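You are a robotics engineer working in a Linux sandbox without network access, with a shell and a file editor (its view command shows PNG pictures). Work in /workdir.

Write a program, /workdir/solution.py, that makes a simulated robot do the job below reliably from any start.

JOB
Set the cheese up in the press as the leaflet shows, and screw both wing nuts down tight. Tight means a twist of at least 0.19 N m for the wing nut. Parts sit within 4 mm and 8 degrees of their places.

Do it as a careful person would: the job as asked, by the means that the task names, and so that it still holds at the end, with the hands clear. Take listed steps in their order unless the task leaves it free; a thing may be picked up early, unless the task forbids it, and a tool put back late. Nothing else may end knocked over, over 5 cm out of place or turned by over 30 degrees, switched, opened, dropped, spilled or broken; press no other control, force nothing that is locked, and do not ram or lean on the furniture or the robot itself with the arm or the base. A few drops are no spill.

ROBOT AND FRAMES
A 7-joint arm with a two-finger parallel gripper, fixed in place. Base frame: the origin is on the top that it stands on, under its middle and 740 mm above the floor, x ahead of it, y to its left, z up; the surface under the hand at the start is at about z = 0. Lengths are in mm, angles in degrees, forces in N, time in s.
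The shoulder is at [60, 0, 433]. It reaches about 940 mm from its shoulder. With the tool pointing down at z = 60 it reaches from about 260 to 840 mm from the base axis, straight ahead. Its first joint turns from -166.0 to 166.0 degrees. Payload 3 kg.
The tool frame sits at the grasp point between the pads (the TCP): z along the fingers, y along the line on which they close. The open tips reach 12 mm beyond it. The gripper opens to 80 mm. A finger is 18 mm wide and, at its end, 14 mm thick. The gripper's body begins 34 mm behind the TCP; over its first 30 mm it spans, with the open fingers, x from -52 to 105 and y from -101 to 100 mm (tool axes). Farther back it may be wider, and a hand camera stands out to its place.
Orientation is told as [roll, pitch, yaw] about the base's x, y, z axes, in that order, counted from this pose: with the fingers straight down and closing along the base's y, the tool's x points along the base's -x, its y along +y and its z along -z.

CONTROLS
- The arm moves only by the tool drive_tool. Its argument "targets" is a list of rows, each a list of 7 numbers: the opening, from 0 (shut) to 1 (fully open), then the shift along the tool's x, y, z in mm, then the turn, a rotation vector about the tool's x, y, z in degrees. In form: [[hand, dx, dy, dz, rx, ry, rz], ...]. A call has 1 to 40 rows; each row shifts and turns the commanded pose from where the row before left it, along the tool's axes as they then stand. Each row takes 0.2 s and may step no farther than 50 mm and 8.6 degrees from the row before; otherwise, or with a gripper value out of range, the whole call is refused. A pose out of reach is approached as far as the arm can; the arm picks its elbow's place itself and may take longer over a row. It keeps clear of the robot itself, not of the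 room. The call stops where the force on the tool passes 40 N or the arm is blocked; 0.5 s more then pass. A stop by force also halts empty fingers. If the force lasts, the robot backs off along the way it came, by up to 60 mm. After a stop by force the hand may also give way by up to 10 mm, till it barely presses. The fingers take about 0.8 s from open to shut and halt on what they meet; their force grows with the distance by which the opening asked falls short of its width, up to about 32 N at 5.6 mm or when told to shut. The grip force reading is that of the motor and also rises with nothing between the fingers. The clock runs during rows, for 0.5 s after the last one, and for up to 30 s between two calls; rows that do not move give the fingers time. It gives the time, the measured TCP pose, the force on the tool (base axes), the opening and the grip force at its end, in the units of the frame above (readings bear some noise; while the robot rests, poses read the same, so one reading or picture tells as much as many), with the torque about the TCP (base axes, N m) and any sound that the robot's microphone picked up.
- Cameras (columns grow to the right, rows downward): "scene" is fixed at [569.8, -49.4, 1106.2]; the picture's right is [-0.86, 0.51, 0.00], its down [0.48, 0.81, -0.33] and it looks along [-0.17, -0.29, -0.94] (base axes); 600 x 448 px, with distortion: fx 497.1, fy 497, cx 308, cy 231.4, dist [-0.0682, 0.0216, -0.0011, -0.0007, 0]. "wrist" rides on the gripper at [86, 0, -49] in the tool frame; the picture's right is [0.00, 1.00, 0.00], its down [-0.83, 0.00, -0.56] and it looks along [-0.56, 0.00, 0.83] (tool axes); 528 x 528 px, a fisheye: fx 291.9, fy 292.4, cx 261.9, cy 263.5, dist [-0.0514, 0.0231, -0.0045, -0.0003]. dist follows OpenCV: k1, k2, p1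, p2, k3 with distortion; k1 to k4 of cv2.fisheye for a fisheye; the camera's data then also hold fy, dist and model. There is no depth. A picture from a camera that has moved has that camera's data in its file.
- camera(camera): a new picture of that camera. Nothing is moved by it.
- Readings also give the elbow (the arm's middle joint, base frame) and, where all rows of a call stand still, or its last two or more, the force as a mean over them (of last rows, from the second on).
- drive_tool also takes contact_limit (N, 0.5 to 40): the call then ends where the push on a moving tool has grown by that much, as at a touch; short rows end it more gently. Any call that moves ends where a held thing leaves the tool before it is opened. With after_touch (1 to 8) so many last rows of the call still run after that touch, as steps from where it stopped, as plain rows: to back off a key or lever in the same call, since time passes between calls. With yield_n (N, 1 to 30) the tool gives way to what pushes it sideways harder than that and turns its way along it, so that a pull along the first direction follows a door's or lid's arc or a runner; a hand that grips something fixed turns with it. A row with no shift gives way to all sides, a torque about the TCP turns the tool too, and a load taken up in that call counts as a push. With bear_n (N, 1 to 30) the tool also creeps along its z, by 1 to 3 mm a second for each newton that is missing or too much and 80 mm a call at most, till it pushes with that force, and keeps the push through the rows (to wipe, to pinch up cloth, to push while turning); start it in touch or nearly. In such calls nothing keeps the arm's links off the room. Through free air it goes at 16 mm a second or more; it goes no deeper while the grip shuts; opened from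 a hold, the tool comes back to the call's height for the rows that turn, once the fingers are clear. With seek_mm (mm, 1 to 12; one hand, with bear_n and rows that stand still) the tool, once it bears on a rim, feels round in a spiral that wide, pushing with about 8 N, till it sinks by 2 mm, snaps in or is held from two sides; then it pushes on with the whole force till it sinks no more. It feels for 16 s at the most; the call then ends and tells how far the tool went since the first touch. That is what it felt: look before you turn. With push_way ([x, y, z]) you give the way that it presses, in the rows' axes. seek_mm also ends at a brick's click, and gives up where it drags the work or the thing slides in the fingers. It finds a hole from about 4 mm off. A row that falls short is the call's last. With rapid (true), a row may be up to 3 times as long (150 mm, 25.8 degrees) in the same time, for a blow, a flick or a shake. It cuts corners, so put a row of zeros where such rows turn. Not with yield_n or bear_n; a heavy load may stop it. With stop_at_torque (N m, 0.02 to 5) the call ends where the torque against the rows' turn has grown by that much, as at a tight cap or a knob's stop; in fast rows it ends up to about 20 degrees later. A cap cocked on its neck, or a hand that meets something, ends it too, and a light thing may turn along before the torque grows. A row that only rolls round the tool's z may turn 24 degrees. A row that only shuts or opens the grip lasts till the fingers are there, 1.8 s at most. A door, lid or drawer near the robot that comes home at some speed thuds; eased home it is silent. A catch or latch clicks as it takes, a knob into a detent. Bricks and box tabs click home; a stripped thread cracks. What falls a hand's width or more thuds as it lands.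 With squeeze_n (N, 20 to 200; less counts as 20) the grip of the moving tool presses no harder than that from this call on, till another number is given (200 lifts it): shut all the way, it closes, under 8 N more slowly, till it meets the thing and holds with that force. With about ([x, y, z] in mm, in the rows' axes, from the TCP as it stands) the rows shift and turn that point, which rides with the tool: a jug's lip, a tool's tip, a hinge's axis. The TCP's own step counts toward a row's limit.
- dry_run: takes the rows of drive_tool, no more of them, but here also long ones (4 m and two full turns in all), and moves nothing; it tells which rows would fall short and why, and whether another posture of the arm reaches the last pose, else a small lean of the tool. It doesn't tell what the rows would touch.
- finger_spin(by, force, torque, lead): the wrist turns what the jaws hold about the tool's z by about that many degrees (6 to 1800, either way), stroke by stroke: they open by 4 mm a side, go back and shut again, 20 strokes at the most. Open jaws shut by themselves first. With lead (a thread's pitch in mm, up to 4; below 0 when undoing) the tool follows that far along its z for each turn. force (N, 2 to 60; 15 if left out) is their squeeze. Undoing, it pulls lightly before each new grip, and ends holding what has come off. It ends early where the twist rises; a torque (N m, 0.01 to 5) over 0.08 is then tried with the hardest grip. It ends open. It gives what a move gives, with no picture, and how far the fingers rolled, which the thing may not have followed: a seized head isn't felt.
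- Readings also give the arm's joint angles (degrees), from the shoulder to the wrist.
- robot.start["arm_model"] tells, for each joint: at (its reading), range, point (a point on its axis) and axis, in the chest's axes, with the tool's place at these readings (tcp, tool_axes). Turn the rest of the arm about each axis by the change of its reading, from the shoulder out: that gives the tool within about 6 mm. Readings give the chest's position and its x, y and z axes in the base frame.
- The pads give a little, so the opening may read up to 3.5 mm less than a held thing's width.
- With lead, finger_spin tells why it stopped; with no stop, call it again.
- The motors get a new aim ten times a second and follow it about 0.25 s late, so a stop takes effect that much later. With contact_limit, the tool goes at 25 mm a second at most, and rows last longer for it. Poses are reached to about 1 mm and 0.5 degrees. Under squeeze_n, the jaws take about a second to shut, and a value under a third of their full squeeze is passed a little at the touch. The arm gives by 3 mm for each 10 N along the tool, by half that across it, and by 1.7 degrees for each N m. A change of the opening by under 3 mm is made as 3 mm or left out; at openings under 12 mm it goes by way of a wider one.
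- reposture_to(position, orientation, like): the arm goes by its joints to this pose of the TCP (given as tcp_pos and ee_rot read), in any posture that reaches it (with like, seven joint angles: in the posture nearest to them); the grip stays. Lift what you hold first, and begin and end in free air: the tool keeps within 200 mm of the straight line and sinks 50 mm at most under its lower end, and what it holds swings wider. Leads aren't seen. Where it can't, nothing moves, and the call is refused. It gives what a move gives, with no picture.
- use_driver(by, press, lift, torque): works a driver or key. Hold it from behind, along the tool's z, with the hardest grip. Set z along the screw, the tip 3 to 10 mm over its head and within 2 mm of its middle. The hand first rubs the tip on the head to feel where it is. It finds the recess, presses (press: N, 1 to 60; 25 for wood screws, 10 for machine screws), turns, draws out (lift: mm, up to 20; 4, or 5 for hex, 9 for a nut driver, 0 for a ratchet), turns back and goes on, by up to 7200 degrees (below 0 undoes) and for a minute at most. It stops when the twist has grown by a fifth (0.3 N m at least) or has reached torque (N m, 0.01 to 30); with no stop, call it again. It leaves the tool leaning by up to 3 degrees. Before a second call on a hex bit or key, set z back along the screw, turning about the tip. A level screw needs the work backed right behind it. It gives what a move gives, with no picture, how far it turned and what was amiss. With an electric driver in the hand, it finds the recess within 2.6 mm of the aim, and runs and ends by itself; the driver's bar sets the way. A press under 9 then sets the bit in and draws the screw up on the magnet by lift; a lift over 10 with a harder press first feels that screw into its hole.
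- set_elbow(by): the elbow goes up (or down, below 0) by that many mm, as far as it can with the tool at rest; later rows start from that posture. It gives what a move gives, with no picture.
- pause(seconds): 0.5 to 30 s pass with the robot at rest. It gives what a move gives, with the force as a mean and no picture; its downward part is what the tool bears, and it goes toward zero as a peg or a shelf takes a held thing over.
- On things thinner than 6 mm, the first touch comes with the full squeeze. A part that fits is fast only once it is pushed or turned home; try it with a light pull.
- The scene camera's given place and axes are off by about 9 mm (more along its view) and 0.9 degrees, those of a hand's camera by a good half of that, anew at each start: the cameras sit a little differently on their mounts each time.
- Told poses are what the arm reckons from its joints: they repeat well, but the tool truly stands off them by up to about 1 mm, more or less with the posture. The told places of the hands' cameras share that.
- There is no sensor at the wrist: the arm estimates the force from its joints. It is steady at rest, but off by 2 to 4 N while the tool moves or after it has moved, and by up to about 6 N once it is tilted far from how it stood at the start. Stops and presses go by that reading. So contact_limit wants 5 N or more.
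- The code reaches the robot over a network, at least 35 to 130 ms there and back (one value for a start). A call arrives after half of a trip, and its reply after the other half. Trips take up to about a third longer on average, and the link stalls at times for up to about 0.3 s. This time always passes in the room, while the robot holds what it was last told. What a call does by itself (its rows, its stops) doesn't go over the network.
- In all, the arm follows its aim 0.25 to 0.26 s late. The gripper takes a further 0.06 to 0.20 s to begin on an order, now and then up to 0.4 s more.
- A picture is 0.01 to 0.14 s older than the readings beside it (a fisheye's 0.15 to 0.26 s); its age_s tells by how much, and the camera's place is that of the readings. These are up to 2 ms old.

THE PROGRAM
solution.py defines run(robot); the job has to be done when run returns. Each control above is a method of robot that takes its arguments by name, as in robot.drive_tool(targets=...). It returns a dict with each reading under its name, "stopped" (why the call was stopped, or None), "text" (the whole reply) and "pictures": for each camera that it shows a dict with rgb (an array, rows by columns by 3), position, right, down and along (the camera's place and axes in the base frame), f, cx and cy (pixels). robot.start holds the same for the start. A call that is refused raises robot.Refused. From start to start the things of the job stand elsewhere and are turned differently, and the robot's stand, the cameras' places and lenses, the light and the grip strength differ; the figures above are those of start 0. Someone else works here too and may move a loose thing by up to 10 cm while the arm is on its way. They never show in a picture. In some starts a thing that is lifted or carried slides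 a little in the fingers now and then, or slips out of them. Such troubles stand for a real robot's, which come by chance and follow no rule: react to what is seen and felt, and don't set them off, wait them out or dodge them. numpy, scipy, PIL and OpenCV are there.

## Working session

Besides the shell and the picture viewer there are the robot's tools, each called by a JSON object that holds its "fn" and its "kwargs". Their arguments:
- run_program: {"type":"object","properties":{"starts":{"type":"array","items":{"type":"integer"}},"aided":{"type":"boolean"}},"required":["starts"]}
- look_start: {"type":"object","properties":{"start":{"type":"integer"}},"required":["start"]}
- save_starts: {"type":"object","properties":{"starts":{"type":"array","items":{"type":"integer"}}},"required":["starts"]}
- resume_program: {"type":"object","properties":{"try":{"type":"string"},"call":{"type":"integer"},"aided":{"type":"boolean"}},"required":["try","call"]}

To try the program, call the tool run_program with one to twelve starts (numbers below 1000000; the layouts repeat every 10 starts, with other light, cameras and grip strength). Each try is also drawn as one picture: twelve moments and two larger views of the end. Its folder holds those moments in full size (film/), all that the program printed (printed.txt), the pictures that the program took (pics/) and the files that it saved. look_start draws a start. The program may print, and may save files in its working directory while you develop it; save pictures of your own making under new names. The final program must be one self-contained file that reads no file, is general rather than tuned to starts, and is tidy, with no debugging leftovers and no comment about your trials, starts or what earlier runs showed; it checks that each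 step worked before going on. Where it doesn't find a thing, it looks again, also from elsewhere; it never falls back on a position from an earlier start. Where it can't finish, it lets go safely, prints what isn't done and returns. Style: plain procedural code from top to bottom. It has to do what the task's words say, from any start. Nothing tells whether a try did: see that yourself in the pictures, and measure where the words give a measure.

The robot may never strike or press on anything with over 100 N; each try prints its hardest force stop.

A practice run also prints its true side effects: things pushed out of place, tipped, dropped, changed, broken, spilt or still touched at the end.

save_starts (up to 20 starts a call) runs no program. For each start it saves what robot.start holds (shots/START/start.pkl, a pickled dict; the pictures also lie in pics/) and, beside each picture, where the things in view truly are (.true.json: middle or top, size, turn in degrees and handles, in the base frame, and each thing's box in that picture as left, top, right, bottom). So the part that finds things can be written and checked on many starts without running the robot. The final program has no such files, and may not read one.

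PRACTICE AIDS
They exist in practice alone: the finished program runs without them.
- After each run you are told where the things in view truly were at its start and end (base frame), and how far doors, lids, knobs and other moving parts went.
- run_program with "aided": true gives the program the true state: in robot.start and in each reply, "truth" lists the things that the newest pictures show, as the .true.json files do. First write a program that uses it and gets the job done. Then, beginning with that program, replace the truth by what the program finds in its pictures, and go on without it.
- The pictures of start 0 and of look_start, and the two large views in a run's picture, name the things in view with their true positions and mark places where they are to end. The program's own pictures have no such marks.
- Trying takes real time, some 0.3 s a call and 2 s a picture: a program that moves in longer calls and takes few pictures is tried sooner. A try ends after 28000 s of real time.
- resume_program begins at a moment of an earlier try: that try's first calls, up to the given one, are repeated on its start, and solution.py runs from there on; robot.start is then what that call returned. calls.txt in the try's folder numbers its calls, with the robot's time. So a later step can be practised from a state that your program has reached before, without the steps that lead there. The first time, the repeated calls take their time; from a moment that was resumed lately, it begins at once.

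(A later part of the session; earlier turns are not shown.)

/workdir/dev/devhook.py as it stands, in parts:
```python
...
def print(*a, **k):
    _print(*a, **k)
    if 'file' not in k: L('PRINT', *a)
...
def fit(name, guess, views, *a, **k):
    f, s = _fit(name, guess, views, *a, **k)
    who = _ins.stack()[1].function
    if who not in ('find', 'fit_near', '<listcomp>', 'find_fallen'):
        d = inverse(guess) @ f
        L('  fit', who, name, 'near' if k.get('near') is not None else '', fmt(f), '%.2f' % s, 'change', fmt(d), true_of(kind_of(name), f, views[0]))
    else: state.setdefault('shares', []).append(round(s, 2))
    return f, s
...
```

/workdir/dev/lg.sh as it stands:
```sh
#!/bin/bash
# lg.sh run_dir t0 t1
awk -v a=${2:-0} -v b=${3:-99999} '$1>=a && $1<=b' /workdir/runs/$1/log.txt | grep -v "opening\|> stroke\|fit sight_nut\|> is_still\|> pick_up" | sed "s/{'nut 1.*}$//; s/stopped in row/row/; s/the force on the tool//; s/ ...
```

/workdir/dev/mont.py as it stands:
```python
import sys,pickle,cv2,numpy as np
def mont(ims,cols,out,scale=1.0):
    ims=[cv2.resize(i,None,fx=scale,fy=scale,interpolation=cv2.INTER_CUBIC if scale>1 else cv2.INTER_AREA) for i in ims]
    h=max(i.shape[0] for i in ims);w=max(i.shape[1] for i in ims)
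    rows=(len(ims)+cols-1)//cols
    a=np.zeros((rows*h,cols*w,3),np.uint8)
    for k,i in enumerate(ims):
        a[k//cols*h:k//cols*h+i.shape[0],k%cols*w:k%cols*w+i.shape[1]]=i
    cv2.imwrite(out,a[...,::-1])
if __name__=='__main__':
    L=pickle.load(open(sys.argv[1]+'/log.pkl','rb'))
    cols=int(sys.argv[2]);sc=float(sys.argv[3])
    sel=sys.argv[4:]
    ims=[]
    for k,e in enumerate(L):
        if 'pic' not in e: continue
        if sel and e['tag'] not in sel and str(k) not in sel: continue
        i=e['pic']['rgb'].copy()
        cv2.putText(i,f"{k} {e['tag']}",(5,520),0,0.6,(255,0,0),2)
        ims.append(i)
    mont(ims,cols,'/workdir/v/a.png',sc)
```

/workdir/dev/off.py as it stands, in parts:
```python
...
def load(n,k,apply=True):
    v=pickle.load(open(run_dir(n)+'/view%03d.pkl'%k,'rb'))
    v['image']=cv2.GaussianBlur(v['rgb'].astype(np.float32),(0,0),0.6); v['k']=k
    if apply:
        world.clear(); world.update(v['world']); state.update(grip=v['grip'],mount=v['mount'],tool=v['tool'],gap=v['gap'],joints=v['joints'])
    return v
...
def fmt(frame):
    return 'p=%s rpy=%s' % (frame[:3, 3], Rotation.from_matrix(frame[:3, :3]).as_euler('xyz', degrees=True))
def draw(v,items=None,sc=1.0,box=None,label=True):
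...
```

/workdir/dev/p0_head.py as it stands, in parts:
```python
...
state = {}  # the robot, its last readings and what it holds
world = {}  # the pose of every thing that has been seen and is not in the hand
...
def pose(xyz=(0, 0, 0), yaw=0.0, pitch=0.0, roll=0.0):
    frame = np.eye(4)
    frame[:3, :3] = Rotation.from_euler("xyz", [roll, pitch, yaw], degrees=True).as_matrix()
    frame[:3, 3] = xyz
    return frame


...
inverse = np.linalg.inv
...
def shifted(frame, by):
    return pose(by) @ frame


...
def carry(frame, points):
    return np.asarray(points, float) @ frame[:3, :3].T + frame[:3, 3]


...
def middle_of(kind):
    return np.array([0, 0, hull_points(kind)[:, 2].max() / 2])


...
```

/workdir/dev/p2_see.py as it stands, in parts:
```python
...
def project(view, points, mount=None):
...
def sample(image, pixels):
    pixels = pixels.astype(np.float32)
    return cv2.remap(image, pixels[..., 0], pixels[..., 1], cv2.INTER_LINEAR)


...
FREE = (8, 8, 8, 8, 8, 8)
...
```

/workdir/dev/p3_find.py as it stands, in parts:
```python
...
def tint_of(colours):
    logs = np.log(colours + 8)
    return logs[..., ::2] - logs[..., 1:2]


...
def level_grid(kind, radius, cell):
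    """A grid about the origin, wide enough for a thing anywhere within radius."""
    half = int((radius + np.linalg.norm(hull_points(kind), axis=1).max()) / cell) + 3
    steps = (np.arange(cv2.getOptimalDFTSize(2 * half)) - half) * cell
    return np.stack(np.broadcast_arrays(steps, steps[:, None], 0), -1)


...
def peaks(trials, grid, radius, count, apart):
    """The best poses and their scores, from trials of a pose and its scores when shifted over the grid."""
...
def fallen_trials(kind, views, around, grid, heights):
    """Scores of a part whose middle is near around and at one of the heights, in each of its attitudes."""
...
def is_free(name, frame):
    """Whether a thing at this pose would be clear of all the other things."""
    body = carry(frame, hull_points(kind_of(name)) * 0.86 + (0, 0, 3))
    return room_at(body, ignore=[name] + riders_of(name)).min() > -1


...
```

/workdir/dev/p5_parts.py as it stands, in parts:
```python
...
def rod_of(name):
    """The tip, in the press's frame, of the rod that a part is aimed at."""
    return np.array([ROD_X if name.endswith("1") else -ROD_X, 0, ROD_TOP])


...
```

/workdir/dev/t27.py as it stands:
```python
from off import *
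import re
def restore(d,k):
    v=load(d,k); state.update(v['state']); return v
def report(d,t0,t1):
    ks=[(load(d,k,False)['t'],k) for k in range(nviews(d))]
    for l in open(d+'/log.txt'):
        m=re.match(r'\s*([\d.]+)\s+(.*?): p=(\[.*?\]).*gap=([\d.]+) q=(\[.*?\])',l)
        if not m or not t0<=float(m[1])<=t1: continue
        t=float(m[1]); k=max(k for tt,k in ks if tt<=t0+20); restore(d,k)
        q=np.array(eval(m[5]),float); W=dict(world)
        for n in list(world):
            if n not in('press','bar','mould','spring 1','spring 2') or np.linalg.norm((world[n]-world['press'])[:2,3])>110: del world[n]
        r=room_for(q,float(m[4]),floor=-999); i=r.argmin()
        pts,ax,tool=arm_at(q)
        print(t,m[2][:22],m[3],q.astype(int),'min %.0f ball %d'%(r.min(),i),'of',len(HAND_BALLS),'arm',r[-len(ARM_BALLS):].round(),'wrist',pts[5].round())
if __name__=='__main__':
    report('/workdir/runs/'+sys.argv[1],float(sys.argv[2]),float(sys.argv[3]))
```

View /workdir/v/a.png

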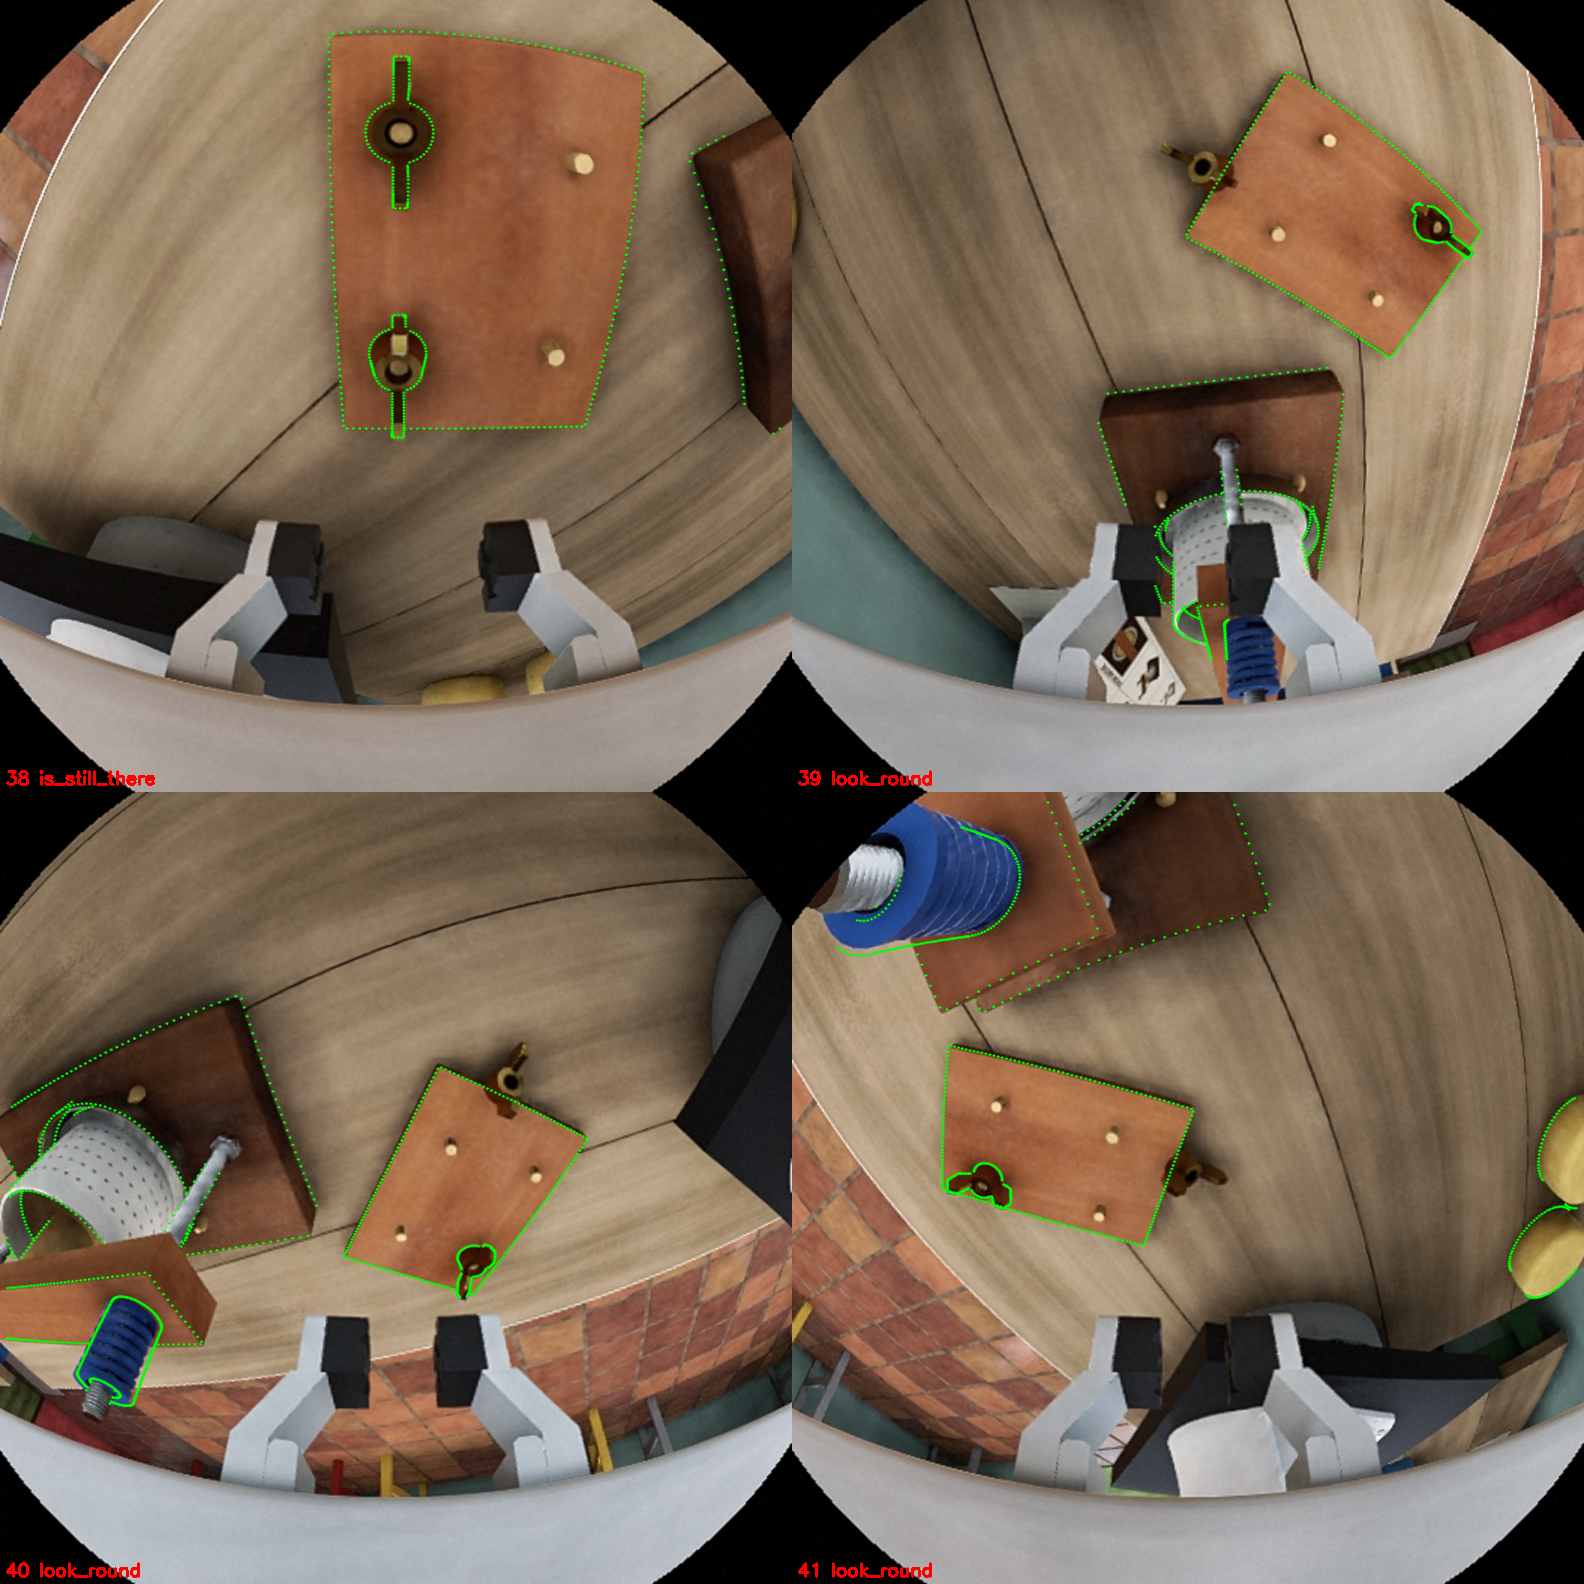

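```bash
cd /workdir/dev; cat > t29.py <<'E'
from off import *
import off
from t27 import restore
d='/workdir/runs/024_start64'
V=[load(d,k) for k in (39,40,41)]; restore(d,42)
kind='nut'; around=state['lost']['nut 1']; cell=1
wide=level_grid(kind,180,cell); heights=np.arange(10,250,15)
t=time.time()
for f,s in peaks(fallen_trials(kind,V,np.r_[around[:2],30],wide,heights),wide,180,25,25): print(fmt(f@pose(middle_of(kind))),round(s,3))
print(time.time()-t)
for p in (-20,-10,0,10,20):
    g=pose((185,-212,18),2,p)@pose(-middle_of('nut'))
    f,s=fit('nut 1',g,V,FREE,pivot=g@pose(middle_of('nut'))); print(p,fmt(f),s,is_free('nut 1',f))
for v in V:
    u=project(v,carry(f,[(0,0,14),(10,0,14),(0,8,14),(18,0,20),(-18,0,20),(0,-11,3)]))
    print(tint_of(sample(v['image'],u[None])[0]).round(2).tolist())
# pegs
px=[[(1329-792,140),(1278-792,233),(1378-792,299)],[(536,1175-792),(451,1146-792),(401,1232-792)],[(1099-792,1216-792),(1112-792,1137-792),(996-792,1105-792)]]
for i in range(3):
    r=least_squares(lambda p:np.concatenate([project(v,p)-((np.array(x[i])+.5)/1.5-.5) for v,x in zip(V,px)]),[280,-190,20.]); print(carry(inverse(world['board']),r.x),abs(r.fun).max())
E
python3 t29.py
```

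```text
p=[ 330.6  -158.58   25.  ] rpy=[ 0.  0. 10.] 0.196
p=[ 188.6  -205.58   10.  ] rpy=[ 121.    0. -150.] 0.114
p=[ 182.6  -230.58   10.  ] rpy=[ 40.   0. -60.] 0.104
p=[ 215.6  -237.58   10.  ] rpy=[121.   0. 130.] 0.095
p=[ 314.6  -138.58   10.  ] rpy=[  0.   0. 160.] 0.088
p=[ 305.6  -164.58   55.  ] rpy=[ 0.  0. 10.] 0.088
p=[ 273.6  -195.58   85.  ] rpy=[ 0.  0. 10.] 0.076
p=[ 298.6  -205.58   85.  ] rpy=[ 0.  0. 70.] 0.069
p=[ 268.6  -168.58  130.  ] rpy=[ 0.  0. 30.] 0.069
p=[ 240.6  -236.58   10.  ] rpy=[ 121.    0. -140.] 0.067
p=[ 156.6  -199.58   10.  ] rpy=[121.   0. 130.] 0.066
p=[ 341.6  -237.58   10.  ] rpy=[  0.   0. 150.] 0.066
p=[ 312.6  -240.58   25.  ] rpy=[ 121.    0. -140.] 0.061
p=[ 218.6  -263.58  175.  ] rpy=[  0.   0. 170.] 0.06
p=[ 323.6  -194.58   55.  ] rpy=[40. -0. 60.] 0.06
p=[ 269.6  -246.58   10.  ] rpy=[40.  0.  0.] 0.06
p=[ 189.6  -256.58   85.  ] rpy=[  90.    0. -170.] 0.059
p=[ 223.6  -171.58  160.  ] rpy=[  0.   0. 160.] 0.057
p=[ 353.6  -169.58   25.  ] rpy=[121.   0. 100.] 0.057
p=[ 245.6  -195.58  130.  ] rpy=[90.  0. 80.] 0.056
p=[ 285.6  -149.58   55.  ] rpy=[  0.   0. 160.] 0.055
p=[ 251.6  -144.58   10.  ] rpy=[ 0.  0. 40.] 0.055
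p=[ 259.6  -219.58  100.  ] rpy=[90.  0.  0.] 0.055
p=[ 284.6  -277.58   85.  ] rpy=[40.  0.  0.] 0.052
p=[ 334.6  -297.58   10.  ] rpy=[ 0.  0. 20.] 0.051
12.459391355514526
-20 p=[ 194.45 -211.22    8.32] rpy=[ -0.61 -40.14   2.86] 0.9069069069069069 True
-10 p=[ 194.45 -211.25    8.31] rpy=[ -0.73 -39.93   2.91] 0.8988095238095238 True
0 p=[ 183.89 -211.61    1.56] rpy=[  0.4  -12.32   1.82] 0.4557291666666667 True
10 p=[ 179.27 -213.11    0.74] rpy=[-4.03 23.83  0.36] 0.40264026402640263 False
20 p=[ 178.47 -213.24    2.6 ] rpy=[-6.62 33.94 -1.8 ] 0.3832752613240418 True
[[0.36000001430511475, -0.11999999731779099], [0.25999999046325684, -0.8399999737739563], [0.17000000178813934, -0.6000000238418579], [0.8500000238418579, -0.8799999952316284], [0.4000000059604645, -0.7799999713897705], [0.17000000178813934, -0.23999999463558197]]
[[0.41999998688697815, -0.18000000715255737], [0.4000000059604645, -0.800000011920929], [0.20000000298023224, -0.6800000071525574], [0.6299999952316284, -0.5899999737739563], [0.18000000715255737, -0.25], [0.17000000178813934, -0.25999999046325684]]
[[0.30000001192092896, -0.6000000238418579], [0.6299999952316284, -0.9300000071525574], [0.6299999952316284, -0.5099999904632568], [0.4399999976158142, -0.38999998569488525], [0.1599999964237213, -0.20999999344348907], [0.1899999976158142, -0.25]]
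[ 45.59 -35.05  18.84] 0.71998070284954
[40.59 29.8  17.39] 1.0071098121515831
[-41.05  29.65  15.79] 1.6495741087475153
```

```bash
cd /workdir/dev; ./lg.sh 024_start66 303 330 200; echo ...; ./lg.sh 024_start66 430 490 200 | grep -v travelled; echo ...;  ./lg.sh 024_start66 530 560 200 | grep -v travelled; echo ...; awk '($1>=609 && $1<=690)' ../runs/024_start66/log.txt | sed "s/{'nut 1.*}$//; s/  */ /g; s/ T=\[[^]]*\]//" | cut -c1-200
```

```text
 305.1 look 28 grip p=[375.3 4.2 27. ] rpy=[-0.2 0.3 90.3] gap 23.7
 305.1 fit_near sits_in_hand spring 1 p=[374.4 3. 1.2] rpy=[-0. 0.4 90.3] 0.68 change p=[-0.7 0.7 1.2] rpy=[-0. 0.4 -0. ] 
 308.5 > aim spring 1 
 313.9 travelled: p=[606.8, -62.9, 274.8] rot=[-0.1, -0.3, 126.3] F=[0.2, 0.7, -0.3] gap=23.7 q=[-7, 13, 1, 127, 0, 40, -133] 
 315.7 look 29 aim p=[606.7 -61.6 259.8] rpy=[ -0.4 0.2 126.3] gap 23.7
 315.7 fit_near sits_in_hand spring 1 p=[606.1 -62.7 234. ] rpy=[ -0.2 0.2 126.3] 0.79 change p=[0.7 0.3 0. ] rpy=[-0. -0.2 0. ] 
 315.7 fit check_press press p=[ 546.3 -128.5 0. ] rpy=[0. 0. 6.2] 0.91 change p=[ 0.3 -1.7 0. ] rpy=[ 0. 0. -0.1] 
 315.7 fit aim press near p=[ 545.2 -126.4 0. ] rpy=[0. 0. 6.3] 0.64 change p=[-0.5 0.6 0. ] rpy=[ 0. 0. -0.] 
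 321.3 > lead_in spring 1 
 323.6 drive feel_to 13 : p=[645.6, -114.3, 246.9] rot=[-0.4, 0.0, 126.4] F=[-0.7, 0.6, -0.3] gap=23.7 q=[-11, 22, 0, 117, 1, 40, -138] row 9: touch
 325.1 drive feel_to 10 : p=[645.7, -114.3, 246.9] rot=[-0.4, 0.0, 126.4] F=[-1.0, 0.5, -0.4] gap=23.7 q=[-11, 22, 0, 117, 0, 40, -138] row 5: touch
 325.1 PRINT Mishap: the spring missed its rod.
 325.1 > back_off 
 327.3 drive back_off 2 {'contact_limit': 20}: p=[645.5, -114.2, 262.3] rot=[0.1, 0.0, 126.5] F=[-0.5, -0.4, -1.3] gap=23.7 q=[-11, 21, 0, 117, 0, 42, -138] 
 327.3 > set_aside 
...
 430.4 > aim spring 1 
 436.1 look 36 aim p=[ 657. -181.3 259.7] rpy=[ 0.2 0. -83.4] gap 22.8
 436.1 fit_near sits_in_hand spring 1 p=[ 658. -180.9 233.6] rpy=[ 0.2 -0. -83.4] 0.83 change p=[ 0.5 0.1 -0.3] rpy=[ 0. 0. -0.] 
 436.1 fit check_press press p=[ 550.8 -127. 0. ] rpy=[0. 0. 6.7] 0.90 change p=[0. 0.9 0. ] rpy=[0. 0. 0.] 
 436.1 fit aim press near p=[ 550.9 -127. 0. ] rpy=[0. 0. 6.7] 0.60 change p=[0.1 0.9 0. ] rpy=[ 0. 0. -0.] 
 441.7 > lead_in spring 1 
 444.8 drive feel_to 13 : p=[649.9, -115.5, 238.0] rot=[0.1, -0.3, -82.9] F=[0.1, 0.5, -0.4] gap=22.8 q=[-11, 24, 0, 116, 0, 40, 72] 
 448.1 drive feel_to 14 : p=[649.4, -115.8, 198.5] rot=[0.0, -0.3, -83.4] F=[0.4, 0.6, -0.6] gap=22.8 q=[-11, 28, 0, 116, 0, 35, 72] 
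 450.8 > check_seat spring 1 
 451.9 look 37 check_seat p=[ 648.9 -115.4 298.2] rpy=[ -0.2 0.2 -83.4] gap 38.7
 451.9 fit check_press press p=[ 551.1 -126.8 0. ] rpy=[0. 0. 6.8] 0.91 change p=[0.3 1.1 0. ] rpy=[0. 0. 0.1] 
 451.9 fit_near check_seat spring 1 p=[ 649.9 -116.1 170.8] rpy=[ 0. 0. -83.4] 0.99 change p=[ 1.1 -0.6 -1.2] rpy=[ 0. 0. -0.] 
 451.9 > grip spring 2 
 457.6 look 38 is_still_there p=[365.6 69.1 125.6] rpy=[ -0.2 -0.2 -59.9] gap 38.7
 457.6 find spring 2 140 p=[366. 69.2 10. ] rpy=[0. 0. 0.] 0.98 0.18 
 462.5 drive feel_to 11 : p=[365.8, 69.2, 35.9] rot=[-0.1, 0.0, -60.2] F=[-0.4, 0.0, 0.8] gap=46.8 q=[13, 37, 0, 159, 0, -16, 73] 
 464.7 look 39 grip p=[365.8 69.2 36. ] rpy=[ -0.1 0. -60.2] gap 23.4
 464.7 fit_near sits_in_hand spring 2 p=[365.8 69.9 11.2] rpy=[ -0. -0.2 -60.2] 0.72 change p=[-0.7 0.1 1.2] rpy=[-0. -0.2 0. ] 
 467.9 > aim spring 2 
 473.7 swing off [-24.1 2.2 0. 142.3 0.1 35.8 29.2] [-12.1 2.2 -11.8 142.5 0.6 35.5 28.9]
 475.5 look 40 aim p=[ 490.1 -192.5 259.1] rpy=[ -0.1 0.1 -53.3] gap 23.4
 475.5 fit_near sits_in_hand spring 2 p=[ 490.1 -191.8 234.3] rpy=[ 0. 0. -53.3] 0.75 change p=[0. 0.1 0. ] rpy=[-0. 0.2 -0. ] 
 475.5 fit check_press press p=[ 550.1 -125.1 0. ] rpy=[0. 0. 6.6] 0.92 change p=[-0.4 2.9 0. ] rpy=[ 0. 0. -0.1] 
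 475.5 fit aim press near p=[ 552.3 -128.2 0. ] rpy=[0. 0. 6.7] 0.32 change p=[ 1.4 -0.4 0. ] rpy=[ 0. 0. -0.] 
 481.9 > lead_in spring 2 
 483.9 drive feel_to 13 : p=[451.5, -140.4, 245.8] rot=[-0.1, -0.1, -53.4] F=[0.9, 0.1, 0.0] gap=23.1 q=[-10, -2, -10, 153, -1, 28, 34] row 7: touch
 485.3 drive feel_to 10 : p=[451.6, -140.5, 245.8] rot=[-0.1, -0.1, -53.4] F=[0.8, -0.2, 0.1] gap=23.1 q=[-10, -2, -10, 153, -1, 28, 34] row 5: touch
 485.3 PRINT Mishap: the spring missed its rod.
 485.3 > back_off 
 487.5 drive back_off 2 {'contact_limit': 20}: p=[451.4, -140.4, 260.5] rot=[-0.5, 0.5, -53.3] F=[0.9, -0.7, -1.3] gap=23.1 q=[-10, -4, -10, 153, -2, 32, 35] 
 487.5 > set_aside 
...
 530.3 swing off [ 9.3 -0.2 1.1 169.7 -1.1 10.3 18.8] [ 1.2 -0.2 9. 169.6 -1.6 10.5 19.1]
 535.3 look 43 aim p=[ 516.4 -148.9 260.2] rpy=[-0.1 -0.3 -8.2] gap 23.7
 535.3 fit_near sits_in_hand spring 2 p=[ 515.6 -148.1 234.4] rpy=[ 0.1 -0.1 -8.2] 0.70 change p=[-0.3 -0.2 -0.1] rpy=[-0. -0.1 0. ] 
 535.3 fit check_press press p=[ 549.6 -125.7 0. ] rpy=[0. 0. 6.5] 0.91 change p=[-1. 2.3 0. ] rpy=[ 0. 0. -0.2] 
 535.3 fit aim press near p=[ 549.7 -125.5 0. ] rpy=[0. 0. 6.7] 0.54 change p=[-1. 2.5 0. ] rpy=[ 0. 0. -0.] 
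 541.0 > lead_in spring 2 
 544.1 drive feel_to 13 : p=[451.2, -136.6, 236.5] rot=[-0.2, -0.1, -8.5] F=[-0.6, 1.1, -0.7] gap=23.7 q=[-14, 0, -6, 154, 0, 26, -10] 
 547.3 drive feel_to 13 : p=[451.2, -137.7, 199.4] rot=[-0.2, -0.2, -8.5] F=[0.0, 0.2, -0.6] gap=23.7 q=[-14, 6, -5, 154, 1, 20, -12] 
 550.0 > check_seat spring 2 
 551.0 look 44 check_seat p=[ 451.5 -138.1 299.5] rpy=[-0.2 -0.2 -8.5] gap 39.6
 551.0 fit check_press press p=[ 550. -124.7 0. ] rpy=[0. 0. 6.6] 0.94 change p=[-0.5 3.3 0. ] rpy=[ 0. 0. -0.1] 
 551.0 fit_near check_seat spring 2 p=[ 451.4 -137.4 171.1] rpy=[ 0. 0. -8.5] 0.91 change p=[ 0.9 -1.1 -0.9] rpy=[0. 0. 0.] 
 551.0 > grip nut 1 
 556.3 look 45 is_still_there p=[365.2 133.5 116.3] rpy=[0. 0. 4.8] gap 39.6
 556.3 find nut 1 140 p=[365.4 135. 10. ] rpy=[0. 0. 5.1] 0.91 
...
 609.2 opening 0: p=[276.0, 126.9, 25.4] rot=[0.0, 0.1, -175.3] F=[-0.4, 0.2, -0.1] gap=20.4 q=[49, 40, -6, 145, 145, 6, 75] 
 609.2 > set_aside 
 613.6 > set_down 38.0 
 616.5 drive feel_to 13 {'contact_limit': 7.0}: p=[367.2, -23.6, 15.3] rot=[0.0, 0.1, -175.4] F=[-0.6, -0.1, 1.1] gap=20.4 q=[23, 43, -10, 141, 118, 8, 72] stopped in row 12: the force on the tool cha
 617.5 drive feel_to 4 {'contact_limit': 7.0}: p=[367.2, -23.6, 15.4] rot=[0.0, 0.1, -175.4] F=[-0.5, 0.2, 0.0] gap=20.4 q=[23, 43, -10, 141, 118, 8, 72] stopped in row 3: the force on the tool change
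 618.5 opening 36: p=[367.2, -23.6, 15.2] rot=[0.0, 0.0, -175.3] F=[-0.6, 0.4, 0.3] gap=36.6 q=[23, 43, -10, 141, 118, 8, 72] 
 620.4 > grip nut 2 
 630.1 travelled: p=[366.8, -23.8, 106.1] rot=[-0.1, 0.1, 4.7] F=[0.5, 0.7, -1.5] gap=36.6 q=[-4, 19, 0, 167, 0, -6, -9] 
 630.1 > is_still_there nut 2 
 631.2 look 49 is_still_there p=[367.3 -23.9 106.2] rpy=[-0.1 0.1 4.7] gap 36.6
 631.2 find nut 2 140 p=[367.1 -22.9 0. ] rpy=[0. 0. 5.1] 0.94 0.34 
 632.6 opening 43: p=[367.3, -23.9, 106.2] rot=[-0.1, 0.1, 4.7] F=[0.6, 0.7, -1.5] gap=43.5 q=[-4, 19, 0, 167, 0, -6, -9] 
 636.1 drive feel_to 10 {'contact_limit': 7.0}: p=[367.6, -22.8, 15.8] rot=[0.0, 0.3, 5.2] F=[0.7, -0.2, 0.4] gap=43.5 q=[-4, 42, 0, 158, 0, -19, -9] 
 637.3 opening 0: p=[367.5, -22.8, 15.8] rot=[-0.1, 0.3, 5.2] F=[0.7, -0.2, 0.3] gap=0.0 q=[-4, 42, 0, 158, 0, -19, -9] 
 638.2 opening 16: p=[367.5, -22.8, 15.8] rot=[0.0, 0.3, 5.2] F=[0.8, -0.1, 0.4] gap=15.9 q=[-4, 42, 0, 158, 0, -19, -9] 
 638.2 PRINT Mishap: the fingers did not close well on the nut.
 638.2 > back_off 
 642.3 drive back_off 7 {'contact_limit': 20}: p=[366.9, -22.7, 76.2] rot=[-0.1, 0.3, 5.2] F=[0.2, 1.4, -0.6] gap=15.9 q=[-4, 27, 0, 164, -1, -11, -9] 
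 642.3 > search_for nut 2 
 644.8 travelled: p=[374.1, -24.1, 210.5] rot=[0.0, 0.1, -4.4] F=[0.1, 0.4, -1.0] gap=15.9 q=[-2, -9, -3, 171, -2, 18, 1] 
 645.9 look 50 look_round p=[374.1 -24.1 210.3] rpy=[ 0. 0.2 -4.4] gap 15.9
 648.7 travelled: p=[374.3, -24.1, 210.0] rot=[0.0, 0.1, 80.7] F=[1.2, 1.4, -1.0] gap=15.9 q=[-3, -9, -1, 171, -1, 18, -84] 
 649.8 look 51 look_round p=[374.3 -24.1 210. ] rpy=[ 0. 0.1 80.7] gap 15.9
 652.6 travelled: p=[374.3, -24.0, 209.6] rot=[-0.3, -0.1, 166.0] F=[-0.1, 1.0, -1.2] gap=15.9 q=[-2, -9, -3, 171, 0, 18, -170] 
 653.6 look 52 look_round p=[374.3 -24.1 209.6] rpy=[ -0.3 0. 165.8] gap 15.9
 653.6 find board 140 p=[321.5 95.9 0. ] rpy=[0. 0. 4.8] 0.9 0.44 0.48 0.33 
 653.6 find_fallen nut 2 180 p=[373.2 -78.5 -0.2] rpy=[-0.2 -0.1 4.9] 0.8 0.59 0.8 0.81 0.81 0.81 0.8 0.81 0.39 
 653.6 > pick_up nut 2 
 653.6 > grip nut 2 
 675.1 travelled: p=[373.1, -78.7, 106.2] rot=[0.0, 0.1, -175.1] F=[-0.1, 1.0, 0.1] gap=15.9 q=[-14, 20, -1, 165, -5, -5, -195] 
 675.1 > is_still_there nut 2 
 676.1 look 53 is_still_there p=[373.2 -78.6 106. ] rpy=[ 0. 0.1 -175.1] gap 15.9
 676.1 find nut 2 140 p=[372.6 -78.4 0. ] rpy=[ 0. 0. -175.7] 0.71 0.62 0.31 0.31 
 677.9 opening 43: p=[373.1, -78.6, 105.9] rot=[0.0, 0.1, -175.1] F=[-0.1, 0.9, -0.1] gap=42.9 q=[-14, 20, -1, 165, -5, -5, -195] 
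 681.6 drive feel_to 11 {'contact_limit': 7.0}: p=[372.9, -78.9, 15.7] rot=[0.0, 0.1, -175.6] F=[0.4, -0.2, -0.5] gap=42.9 q=[-10, 42, -7, 155, -15, -18, -185] 
 682.8 opening 0: p=[372.8, -79.0, 15.6] rot=[0.0, 0.1, -176.1] F=[0.0, -0.3, -0.6] gap=20.4 q=[-10, 42, -7, 155, -15, -18, -184] 
 683.8 look 54 grip p=[372.8 -79. 15.6] rpy=[ 0. 0.1 -176.1] gap 20.4
 683.8 fit_near sits_in_hand nut 2 p=[374.6 -79.8 1.7] rpy=[ 0. -0. -176.1] 0.71 change p=[-1.8 1.5 1.7] rpy=[ 0. -0. -0.4] 
 683.8 fit_near sits_in_hand nut 2 p=[374.8 -79.8 1.8] rpy=[ 0. 0. -176.2] 0.71 change p=[-0.2 0. 0.1] rpy=[-0. 0. -0.1] 
 683.8 fit_near sits_in_hand nut 2 p=[374.7 -79.8 1.7] rpy=[ -0. 0. -176.2] 0.68 change p=[ 0.1 -0. -0.1] rpy=[-0. 0. -0.5] 
 688.3 > aim nut 2 
```

```bash
cd /workdir/dev; awk '($1>=479 && $1<=560)' ../runs/024_start68/log.txt | sed "s/{'nut 1.*}$//; s/  */ /g; s/ T=\[[^]]*\]//" | cut -c1-200; echo; awk '($1>=382 && $1<=400)' ../runs/024_start69/log.txt | sed "s/{'nut 1.*}$//; s/  */ /g; s/ T=\[[^]]*\]//" | cut -c1-260
```

```text
 479.0 opening 0: p=[224.2, 172.1, 26.4] rot=[0.2, 0.2, -156.9] F=[0.4, 0.4, 1.6] gap=20.5 q=[69, 40, -8, 147, 146, 8, 73] 
 479.0 > set_aside 
 483.5 > set_down 38.00000000000001 
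 486.4 drive feel_to 13 {'contact_limit': 7.0}: p=[373.3, 81.8, 16.6] rot=[0.2, 0.2, -156.9] F=[-1.2, -0.3, 2.9] gap=20.5 q=[38, 43, -8, 139, 114, 6, 75] stopped in row 12: the force on the tool chang
 487.4 drive feel_to 4 {'contact_limit': 7.0}: p=[373.5, 81.7, 16.6] rot=[0.2, 0.2, -156.9] F=[-1.2, 0.5, 3.1] gap=20.5 q=[38, 43, -8, 139, 114, 6, 75] stopped in row 2: the force on the tool changed 
 488.4 opening 36: p=[373.5, 81.7, 16.5] rot=[0.2, 0.2, -156.9] F=[-0.8, 0.4, 1.4] gap=36.5 q=[38, 43, -8, 139, 114, 6, 75] 
 490.4 > grip nut 1 
 498.8 travelled: p=[373.1, 83.0, 105.4] rot=[0.0, 0.1, 23.0] F=[1.3, 0.6, 0.8] gap=36.5 q=[15, 20, 0, 165, -2, -5, -7] 
 498.8 > is_still_there nut 1 
 499.9 look 40 is_still_there p=[373.2 82.8 105.5] rpy=[ 0. 0. 22.8] gap 36.5
 499.9 find nut 1 140 p=[374.6 81.2 0. ] rpy=[ 0. 0. 22.8] 0.98 
 501.3 opening 43: p=[373.2, 82.8, 105.5] rot=[0.0, 0.1, 22.8] F=[1.2, 0.8, 0.7] gap=43.5 q=[15, 20, 0, 165, -1, -5, -7] 
 505.0 drive feel_to 11 {'contact_limit': 7.0}: p=[375.0, 81.1, 16.0] rot=[0.0, 0.1, 22.8] F=[1.0, 0.6, 1.4] gap=43.5 q=[15, 42, -1, 156, -1, -17, -7] 
 506.2 opening 0: p=[374.9, 81.1, 15.7] rot=[0.0, 0.1, 22.8] F=[1.1, 0.7, 1.2] gap=0.0 q=[15, 42, -1, 155, -1, -17, -7] 
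 507.2 opening 16: p=[374.9, 81.1, 15.6] rot=[0.0, 0.1, 22.8] F=[1.0, 0.8, 1.1] gap=16.0 q=[15, 42, -1, 155, -1, -17, -7] 
 507.2 PRINT Mishap: the fingers did not close well on the nut.
 507.2 > back_off 
 511.2 drive back_off 6 {'contact_limit': 20}: p=[374.4, 81.3, 76.1] rot=[0.0, 0.0, 22.8] F=[1.3, 0.6, 1.3] gap=16.0 q=[15, 27, 0, 162, -2, -10, -7] 
 511.2 > search_for nut 1 
 513.8 travelled: p=[374.7, 80.5, 210.1] rot=[0.0, 0.0, 14.4] F=[0.1, 0.4, 1.6] gap=16.0 q=[17, -8, -3, 170, -1, 18, 1] 
 514.9 look 41 look_round p=[374.8 80.7 210. ] rpy=[ 0. 0.1 14.4] gap 16.0
 517.8 travelled: p=[374.8, 80.9, 209.6] rot=[0.3, 0.0, 99.5] F=[0.9, 0.1, 1.4] gap=16.0 q=[18, -7, -4, 170, -2, 18, -84] 
 518.8 look 42 look_round p=[374.8 80.8 209.7] rpy=[ 0.3 0. 99.4] gap 16.0
 521.7 travelled: p=[374.9, 81.4, 209.3] rot=[0.1, 0.0, -175.6] F=[0.5, 1.4, 1.6] gap=16.0 q=[18, -7, -5, 170, -2, 18, -168] 
 522.8 look 43 look_round p=[374.9 81.3 209.3] rpy=[ 0.1 -0.1 -175.7] gap 16.0
 522.8 find board 140 p=[280.4 159.7 0. ] rpy=[ 0. 0. 23.2] 0.75 0.43 0.34 0.39 0.38 
 522.8 find_fallen nut 1 180 p=[294.7 28.8 1.2] rpy=[ 0.4 -0.7 15. ] 0.81 0.82 0.81 0.85 0.85 0.85 0.8 0.81 0.43 0.81 0.82 0.42 0.85 0.36 0.45 
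 522.8 > pick_up nut 1 
 522.8 > grip nut 1 
 550.5 travelled: p=[294.8, 29.3, 105.9] rot=[-0.1, -0.1, 14.9] F=[-0.7, 1.2, 0.7] gap=16.0 q=[12, 24, 5, 152, 152, -4, -151] 
 550.5 > is_still_there nut 1 
 551.5 look 44 is_still_there p=[294.8 29.2 105.8] rpy=[ 0. -0.1 15.1] gap 16.0
 551.5 find nut 1 140 p=[295.2 28.5 0. ] rpy=[ 0. 0. 15.3] 1.0 0.33 
 553.2 opening 43: p=[294.8, 29.2, 105.8] rot=[0.0, -0.1, 15.1] F=[-1.1, 0.9, 0.5] gap=43.0 q=[11, 24, 5, 152, 152, -4, -151] 
 557.0 drive feel_to 11 {'contact_limit': 7.0}: p=[295.0, 27.6, 16.7] rot=[-0.1, 0.2, 15.3] F=[-0.3, 0.4, 0.8] gap=43.0 q=[31, 42, -9, 147, 144, 10, -136] 
 558.2 opening 0: p=[295.0, 27.7, 16.8] rot=[-0.1, 0.2, 15.3] F=[-0.3, 0.3, 1.1] gap=20.5 q=[31, 42, -9, 147, 144, 10, -136] 
 558.2 > set_aside 

 382.1 look 36 check_seat p=[503.2 -60.2 278.3] rpy=[-0.1 -3.6 2.3] gap 57.8
 382.1 fit check_press press p=[541.4 -60. 0. ] rpy=[0. 0. 1.6] 0.95 change p=[ 0.2 -0.8 0. ] rpy=[0. 0. 0.] 
 382.1 fit_near check_seat bar p=[542. -59.5 149.7] rpy=[0.1 0.3 1.9] 0.90 change p=[0.6 0.5 1.7] rpy=[0.1 0.3 0.1] 
 382.1 > pick_up spring 1 
 382.1 > grip spring 1 
 386.9 SWING FAILED to [-17.2 -45.7 38.1 164.9 52. 46.1 -8.7]: p=[441.5, 79.9, 371.4] rot=[12.4, -10.4, -7.6] F=[0.4, 1.1, -1.0] gap=57.8 q=[-13, -32, 25, 160, 34, 40, -9] 
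 386.9 PRINT Mishap: the arm cannot swing there (it found no way there; nothing moved).
 386.9 > back_off 
 391.1 drive back_off 7 {'contact_limit': 20}: p=[440.8, 79.8, 431.2] rot=[12.4, -10.3, -7.6] F=[-1.2, 0.0, -0.8] gap=57.8 q=[-14, -38, 22, 155, 30, 51, -6] 
 391.1 > search_for spring 1 
 393.6 travelled: p=[374.0, 15.0, 209.7] rot=[0.2, -0.1, 2.9] F=[0.8, 0.1, 0.3] gap=57.8 q=[3, -9, 0, 172, 1, 17, -1] 
 394.7 look 37 look_round p=[374. 15. 209.9] rpy=[ 0.2 -0.1 2.8] gap 57.8
 397.7 travelled: p=[374.1, 14.9, 209.6] rot=[-0.1, -0.1, 87.8] F=[-1.0, -0.3, -0.4] gap=57.8 q=[5, -9, -3, 172, -1, 17, -84] 
 398.8 look 38 look_round p=[374.1 14.9 209.6] rpy=[-0.1 -0.1 87.7] gap 57.8
```

```bash
cd /workdir/dev; cat > t30.py <<'E'
from off import *
from t27 import restore
d='/workdir/runs/024_start66'; ims=[]
for k in (29,36,40,43):
    v=restore(d,k); name=state['grip'][0]; press=world['press']
    f0,s0=fit('press',press,[v],(2,2,0,0,0,0),near=rod_of(name))
    tip=carry(press,rod_of(name)); u=project(v,tip).astype(int); box=(max(0,u[0]-60),max(0,u[1]-50),u[0]+60,max(0,u[1]-50)+120)
    R=sorted(((round(s,2),tuple((f-press)[:2,3].round(1))) for f,s in (fit('press',shifted(press,(x,y,0)),[v],(2,2,0,0,0,0),near=rod_of(name)) for x in(-3,0,3) for y in (-3,0,3))),reverse=True)
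    print(k,s0,(f0-press)[:2,3],[(a,float(b[0]),float(b[1])) for a,b in R])
    ims+=[draw(v,{},4,box),draw(v,{'press':f0},4,box)]
mont(ims,4,'/workdir/v/a.png')
E
python3 t30.py; for s in 62 65 69; do echo "== $s"; grep "PRINT\|SOUND\|find_fallen\|> set_aside\|> aim\|> take_again\|> put_in" ../runs/024_start$s/log.txt | sed "s/{'nut 1.*}$//; s/  */ /g" | cut -c1-170; done
```

```text
29 0.64 [-0.61  0.55] [(np.float64(0.96), 0.7, -2.1), (np.float64(0.96), 0.7, -2.1), (np.float64(0.64), -0.6, 0.5), (np.float64(0.52), -2.1, 0.2), (np.float64(0.4), 0.0, -3.0), (np.float64(0.36), -2.6, 2.1), (0.0, 3.0, 3.0), (0.0, 3.0, 0.0), (0.0, 0.0, 3.0)]
36 0.6 [-0.    0.95] [(np.float64(0.64), -0.0, 1.0), (np.float64(0.6), -0.0, 1.0), (np.float64(0.44), 1.1, -1.9), (np.float64(0.44), 0.7, -1.2), (np.float64(0.42), 1.7, 1.8), (np.float64(0.4), -2.1, 3.2), (np.float64(0.4), -2.1, 1.6), (np.float64(0.32), -2.5, -1.6), (np.float64(0.31), 2.3, -1.0)]
40 0.32 [ 1.4  -0.28] [(np.float64(0.88), -0.8, 3.2), (np.float64(0.88), -0.8, 3.2), (np.float64(0.44), 3.0, -0.2), (np.float64(0.32), 4.1, 0.0), (np.float64(0.32), 1.4, -0.3), (np.float64(0.32), 1.4, -0.3), (0.0, 0.0, -3.0), (0.0, -3.0, 0.0), (0.0, -3.0, -3.0)]
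43 0.5384615384615384 [-1.24  2.39] [(np.float64(0.96), -1.0, 2.5), (np.float64(0.96), -1.1, 2.6), (np.float64(0.96), -1.1, 2.5), (np.float64(0.54), -1.2, 2.4), (np.float64(0.32), 3.6, 3.1), (0.0, 3.0, 0.0), (0.0, 3.0, -3.0), (0.0, 0.0, -3.0), (0.0, -3.0, -3.0)]
== 62
 76.8 PRINT Mishap: the fingers met something above the pan.
 96.8 find_fallen pan 180 p=[842.2 -85.1 -1.8] rpy=[-1.2 0.8 -0. ] 0.31 0.59 0.59 0.31 0.4 0.34 0.26 0.27 0.25 0.43 0.31 0.38 0.33 0.39 0.39 0.24 0.22 0.21 
 116.5 > aim pan 
 154.6 > aim mould 
 156.1 PRINT Mishap: the arm was stopped on its way (the held thing left the tool; the commanded pose is now the measured one).
 175.5 find_fallen mould 180 p=[652.3 168.1 -0.3] rpy=[-0.1 0.7 -0. ] 0.84 0.84 0.84 0.84 0.83 0.31 0.37 0.84 0.83 0.84 0.48 0.84 0.84 0.36 0.26 0.39 0.84 0.38 
 193.9 > aim mould 
 224.6 > set_aside 
 251.8 > aim follower 
 292.7 > set_aside 
 326.0 > aim bar 
 332.9 SOUND heard: thud
 332.9 PRINT Mishap: the arm was stopped on its way (the held thing left the tool; the commanded pose is now the measured one).
 352.4 find_fallen bar 180 p=[ 285.3 -280.5 0.8] rpy=[-0.8 -0.1 86.9] 0.96 0.96 0.96 0.6 0.64 0.58 0.62 0.96 0.62 0.58 0.53 0.5 0.59 0.54 0.53 0.48 0.48 0.44 
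 376.2 > aim bar 
 423.6 > aim spring 1 
 472.0 > set_aside 
 504.1 > aim spring 2 
 544.5 > aim nut 1 
 586.6 > set_aside 
 617.9 > aim nut 2 
 962.1 PRINT The cheese is set up in the press and both wing nuts are tight.
== 65
 78.4 > aim pan 
 115.2 PRINT Mishap: the mould slipped out of the fingers.
 134.8 find_fallen mould 180 p=[671.4 44.1 -0.2] rpy=[-0.4 -0.1 0. ] 0.82 0.81 0.82 0.31 0.45 0.38 0.36 0.44 0.33 0.82 0.53 0.28 0.52 0.49 0.31 0.43 0.81 0.21 
 153.4 PRINT Mishap: the mould slipped out of the fingers.
 172.8 find_fallen mould 180 p=[669.9 110.5 0.3] rpy=[ 0.3 -0.1 -0. ] 0.83 0.83 0.82 0.36 0.51 0.54 0.49 0.54 0.35 0.83 0.82 0.35 0.82 0.24 0.39 0.84 0.82 0.26 
 190.8 PRINT Mishap: the mould slipped out of the fingers.
 210.2 find_fallen mould 180 p=[664. 102.2 -0. ] rpy=[-0.2 -0.1 0. ] 0.78 0.79 0.77 0.53 0.38 0.37 0.51 0.36 0.43 0.52 0.35 0.34 0.77 0.56 0.46 0.32 0.2 0.19 
 224.2 PRINT Mishap: the fingers did not close well on the mould.
 242.7 find_fallen mould 180 p=[678. 25.4 -0.3] rpy=[-0.2 -0.1 0. ] 0.87 0.47 0.55 0.87 0.87 0.47 0.87 0.32 0.87 0.87 0.31 0.52 0.86 0.54 0.59 0.27 0.21 0.28 
 260.3 > aim mould 
 294.0 > set_aside 
 317.7 > aim follower 
 364.0 > aim bar 
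 373.2 PRINT Mishap: the hand did not get to its place (stopped in row 1: the held thing left the tool; the commanded pose is now the measured one).
 388.4 find_fallen bar 180 p=[498. -3.9 6.5] rpy=[ 0.2 -2.7 173.7] 0.43 0.38 0.43 0.49 0.54 0.42 0.98 0.97 0.97 0.38 0.54 0.45 0.39 0.43 0.45 
 418.2 > aim bar 
 465.8 > set_aside 
 495.8 > aim spring 1 
 536.2 > aim spring 2 
 579.7 > set_aside 
 615.3 PRINT Mishap: the nut slipped out of the fingers.
 630.5 find_fallen nut 1 180 p=[439.7 32.6 0.5] rpy=[ 0.4 -0. 16.7] 0.97 0.97 0.96 0.93 0.93 0.93 0.93 0.93 0.3 0.93 0.93 0.46 0.97 0.39 
 663.3 PRINT Mishap: the nut slipped out of the fingers.
 683.9 find_fallen nut 1 180 p=[439.2 32.3 0.5] rpy=[ 0.2 0.1 16.6] 0.97 0.49 0.96 0.92 0.92 0.62 0.91 0.91 0.96 0.39 
 715.8 PRINT Mishap: the nut slipped out of the fingers.
 736.5 find_fallen nut 1 180 p=[441.7 21.2 0.5] rpy=[-0.3 0.1 15.2] 0.98 0.97 0.97 0.94 0.95 0.95 0.95 0.95 0.95 0.94 0.98 0.41 
 770.1 > aim nut 1 
 810.5 > aim nut 2 
1152.4 PRINT The cheese is set up in the press and both wing nuts are tight.
== 69
 77.4 > aim pan 
 123.1 > aim mould 
 157.7 > set_aside 
 185.2 > aim follower 
 224.8 > set_aside 
 257.4 PRINT Mishap: the bar slipped out of the fingers.
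 279.1 find_fallen bar 180 p=[ 264. -223.2 1.5] rpy=[ -1.1 -0.1 167.2] 0.91 0.91 0.91 0.58 0.57 0.55 0.56 0.55 0.57 0.55 0.54 0.42 0.56 0.49 0.49 0.38 0.42 0.39 
 303.1 > aim bar 
 308.8 SOUND heard: thud
 308.8 PRINT Mishap: the arm was stopped on its way (the held thing left the tool; the commanded pose is now the measured one).
 328.4 find_fallen bar 180 p=[ 288.2 -276. 1.3] rpy=[ 0. 0.2 87.9] 0.76 0.77 0.77 0.51 0.46 0.47 0.76 0.43 0.43 0.4 0.43 0.4 0.36 0.37 0.36 0.37 0.37 0.36 
 351.4 > aim bar 
 386.9 PRINT Mishap: the arm cannot swing there (it found no way there; nothing moved).
 402.9 find_fallen spring 1 180 p=[262.4 9.6 12. ] rpy=[0.1 0.9 0. ] 0.83 0.83 0.83 0.88 0.87 0.87 0.38 0.64 0.37 0.36 0.41 0.88 0.87 0.87 
 434.1 > set_aside 
 461.2 > aim spring 1 
 462.9 SOUND heard: thud
 462.9 PRINT Mishap: the arm was stopped on its way (the held thing left the tool; the commanded pose is now the measured one).
 480.0 find_fallen spring 1 180 p=[ 313.3 -203. 13.1] rpy=[91. 0. 65.7] 0.62 0.63 0.62 
 498.4 > set_aside 
 548.7 > aim spring 1 
 558.3 PRINT Mishap: the press has been moved.
 560.6 > set_aside 
 564.5 SOUND heard: thud, thud
 564.5 PRINT Mishap: the spring slipped out of the fingers.
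 583.3 find_fallen spring 1 180 NONE 
 605.7 find_fallen spring 1 180 NONE 
 628.3 find_fallen spring 1 180 NONE 
 651.1 find_fallen spring 1 180 p=[843.8 166.6 18. ] rpy=[100.6 0.2 108. ] 0.61 0.61 0.62 0.61 0.62 0.56 0.62 0.61 0.62 0.61 0.61 0.38 0.61 0.61 0.58 
 675.0 > set_aside 
 710.2 > aim spring 1 
 752.6 > aim spring 2 
 795.3 > set_aside 
 829.6 PRINT Mishap: the nut slipped out of the fingers.
 846.7 find_fallen nut 1 180 p=[426.4 69.8 1.9] rpy=[ 0.9 0.1 12.1] 0.77 0.45 0.47 0.81 0.81 0.81 0.34 0.82 0.82 0.81 0.81 0.82 0.82 0.82 
 883.3 > aim nut 1 
 923.2 > aim nut 2 
1273.3 PRINT The cheese is set up in the press and both wing nuts are tight.
```

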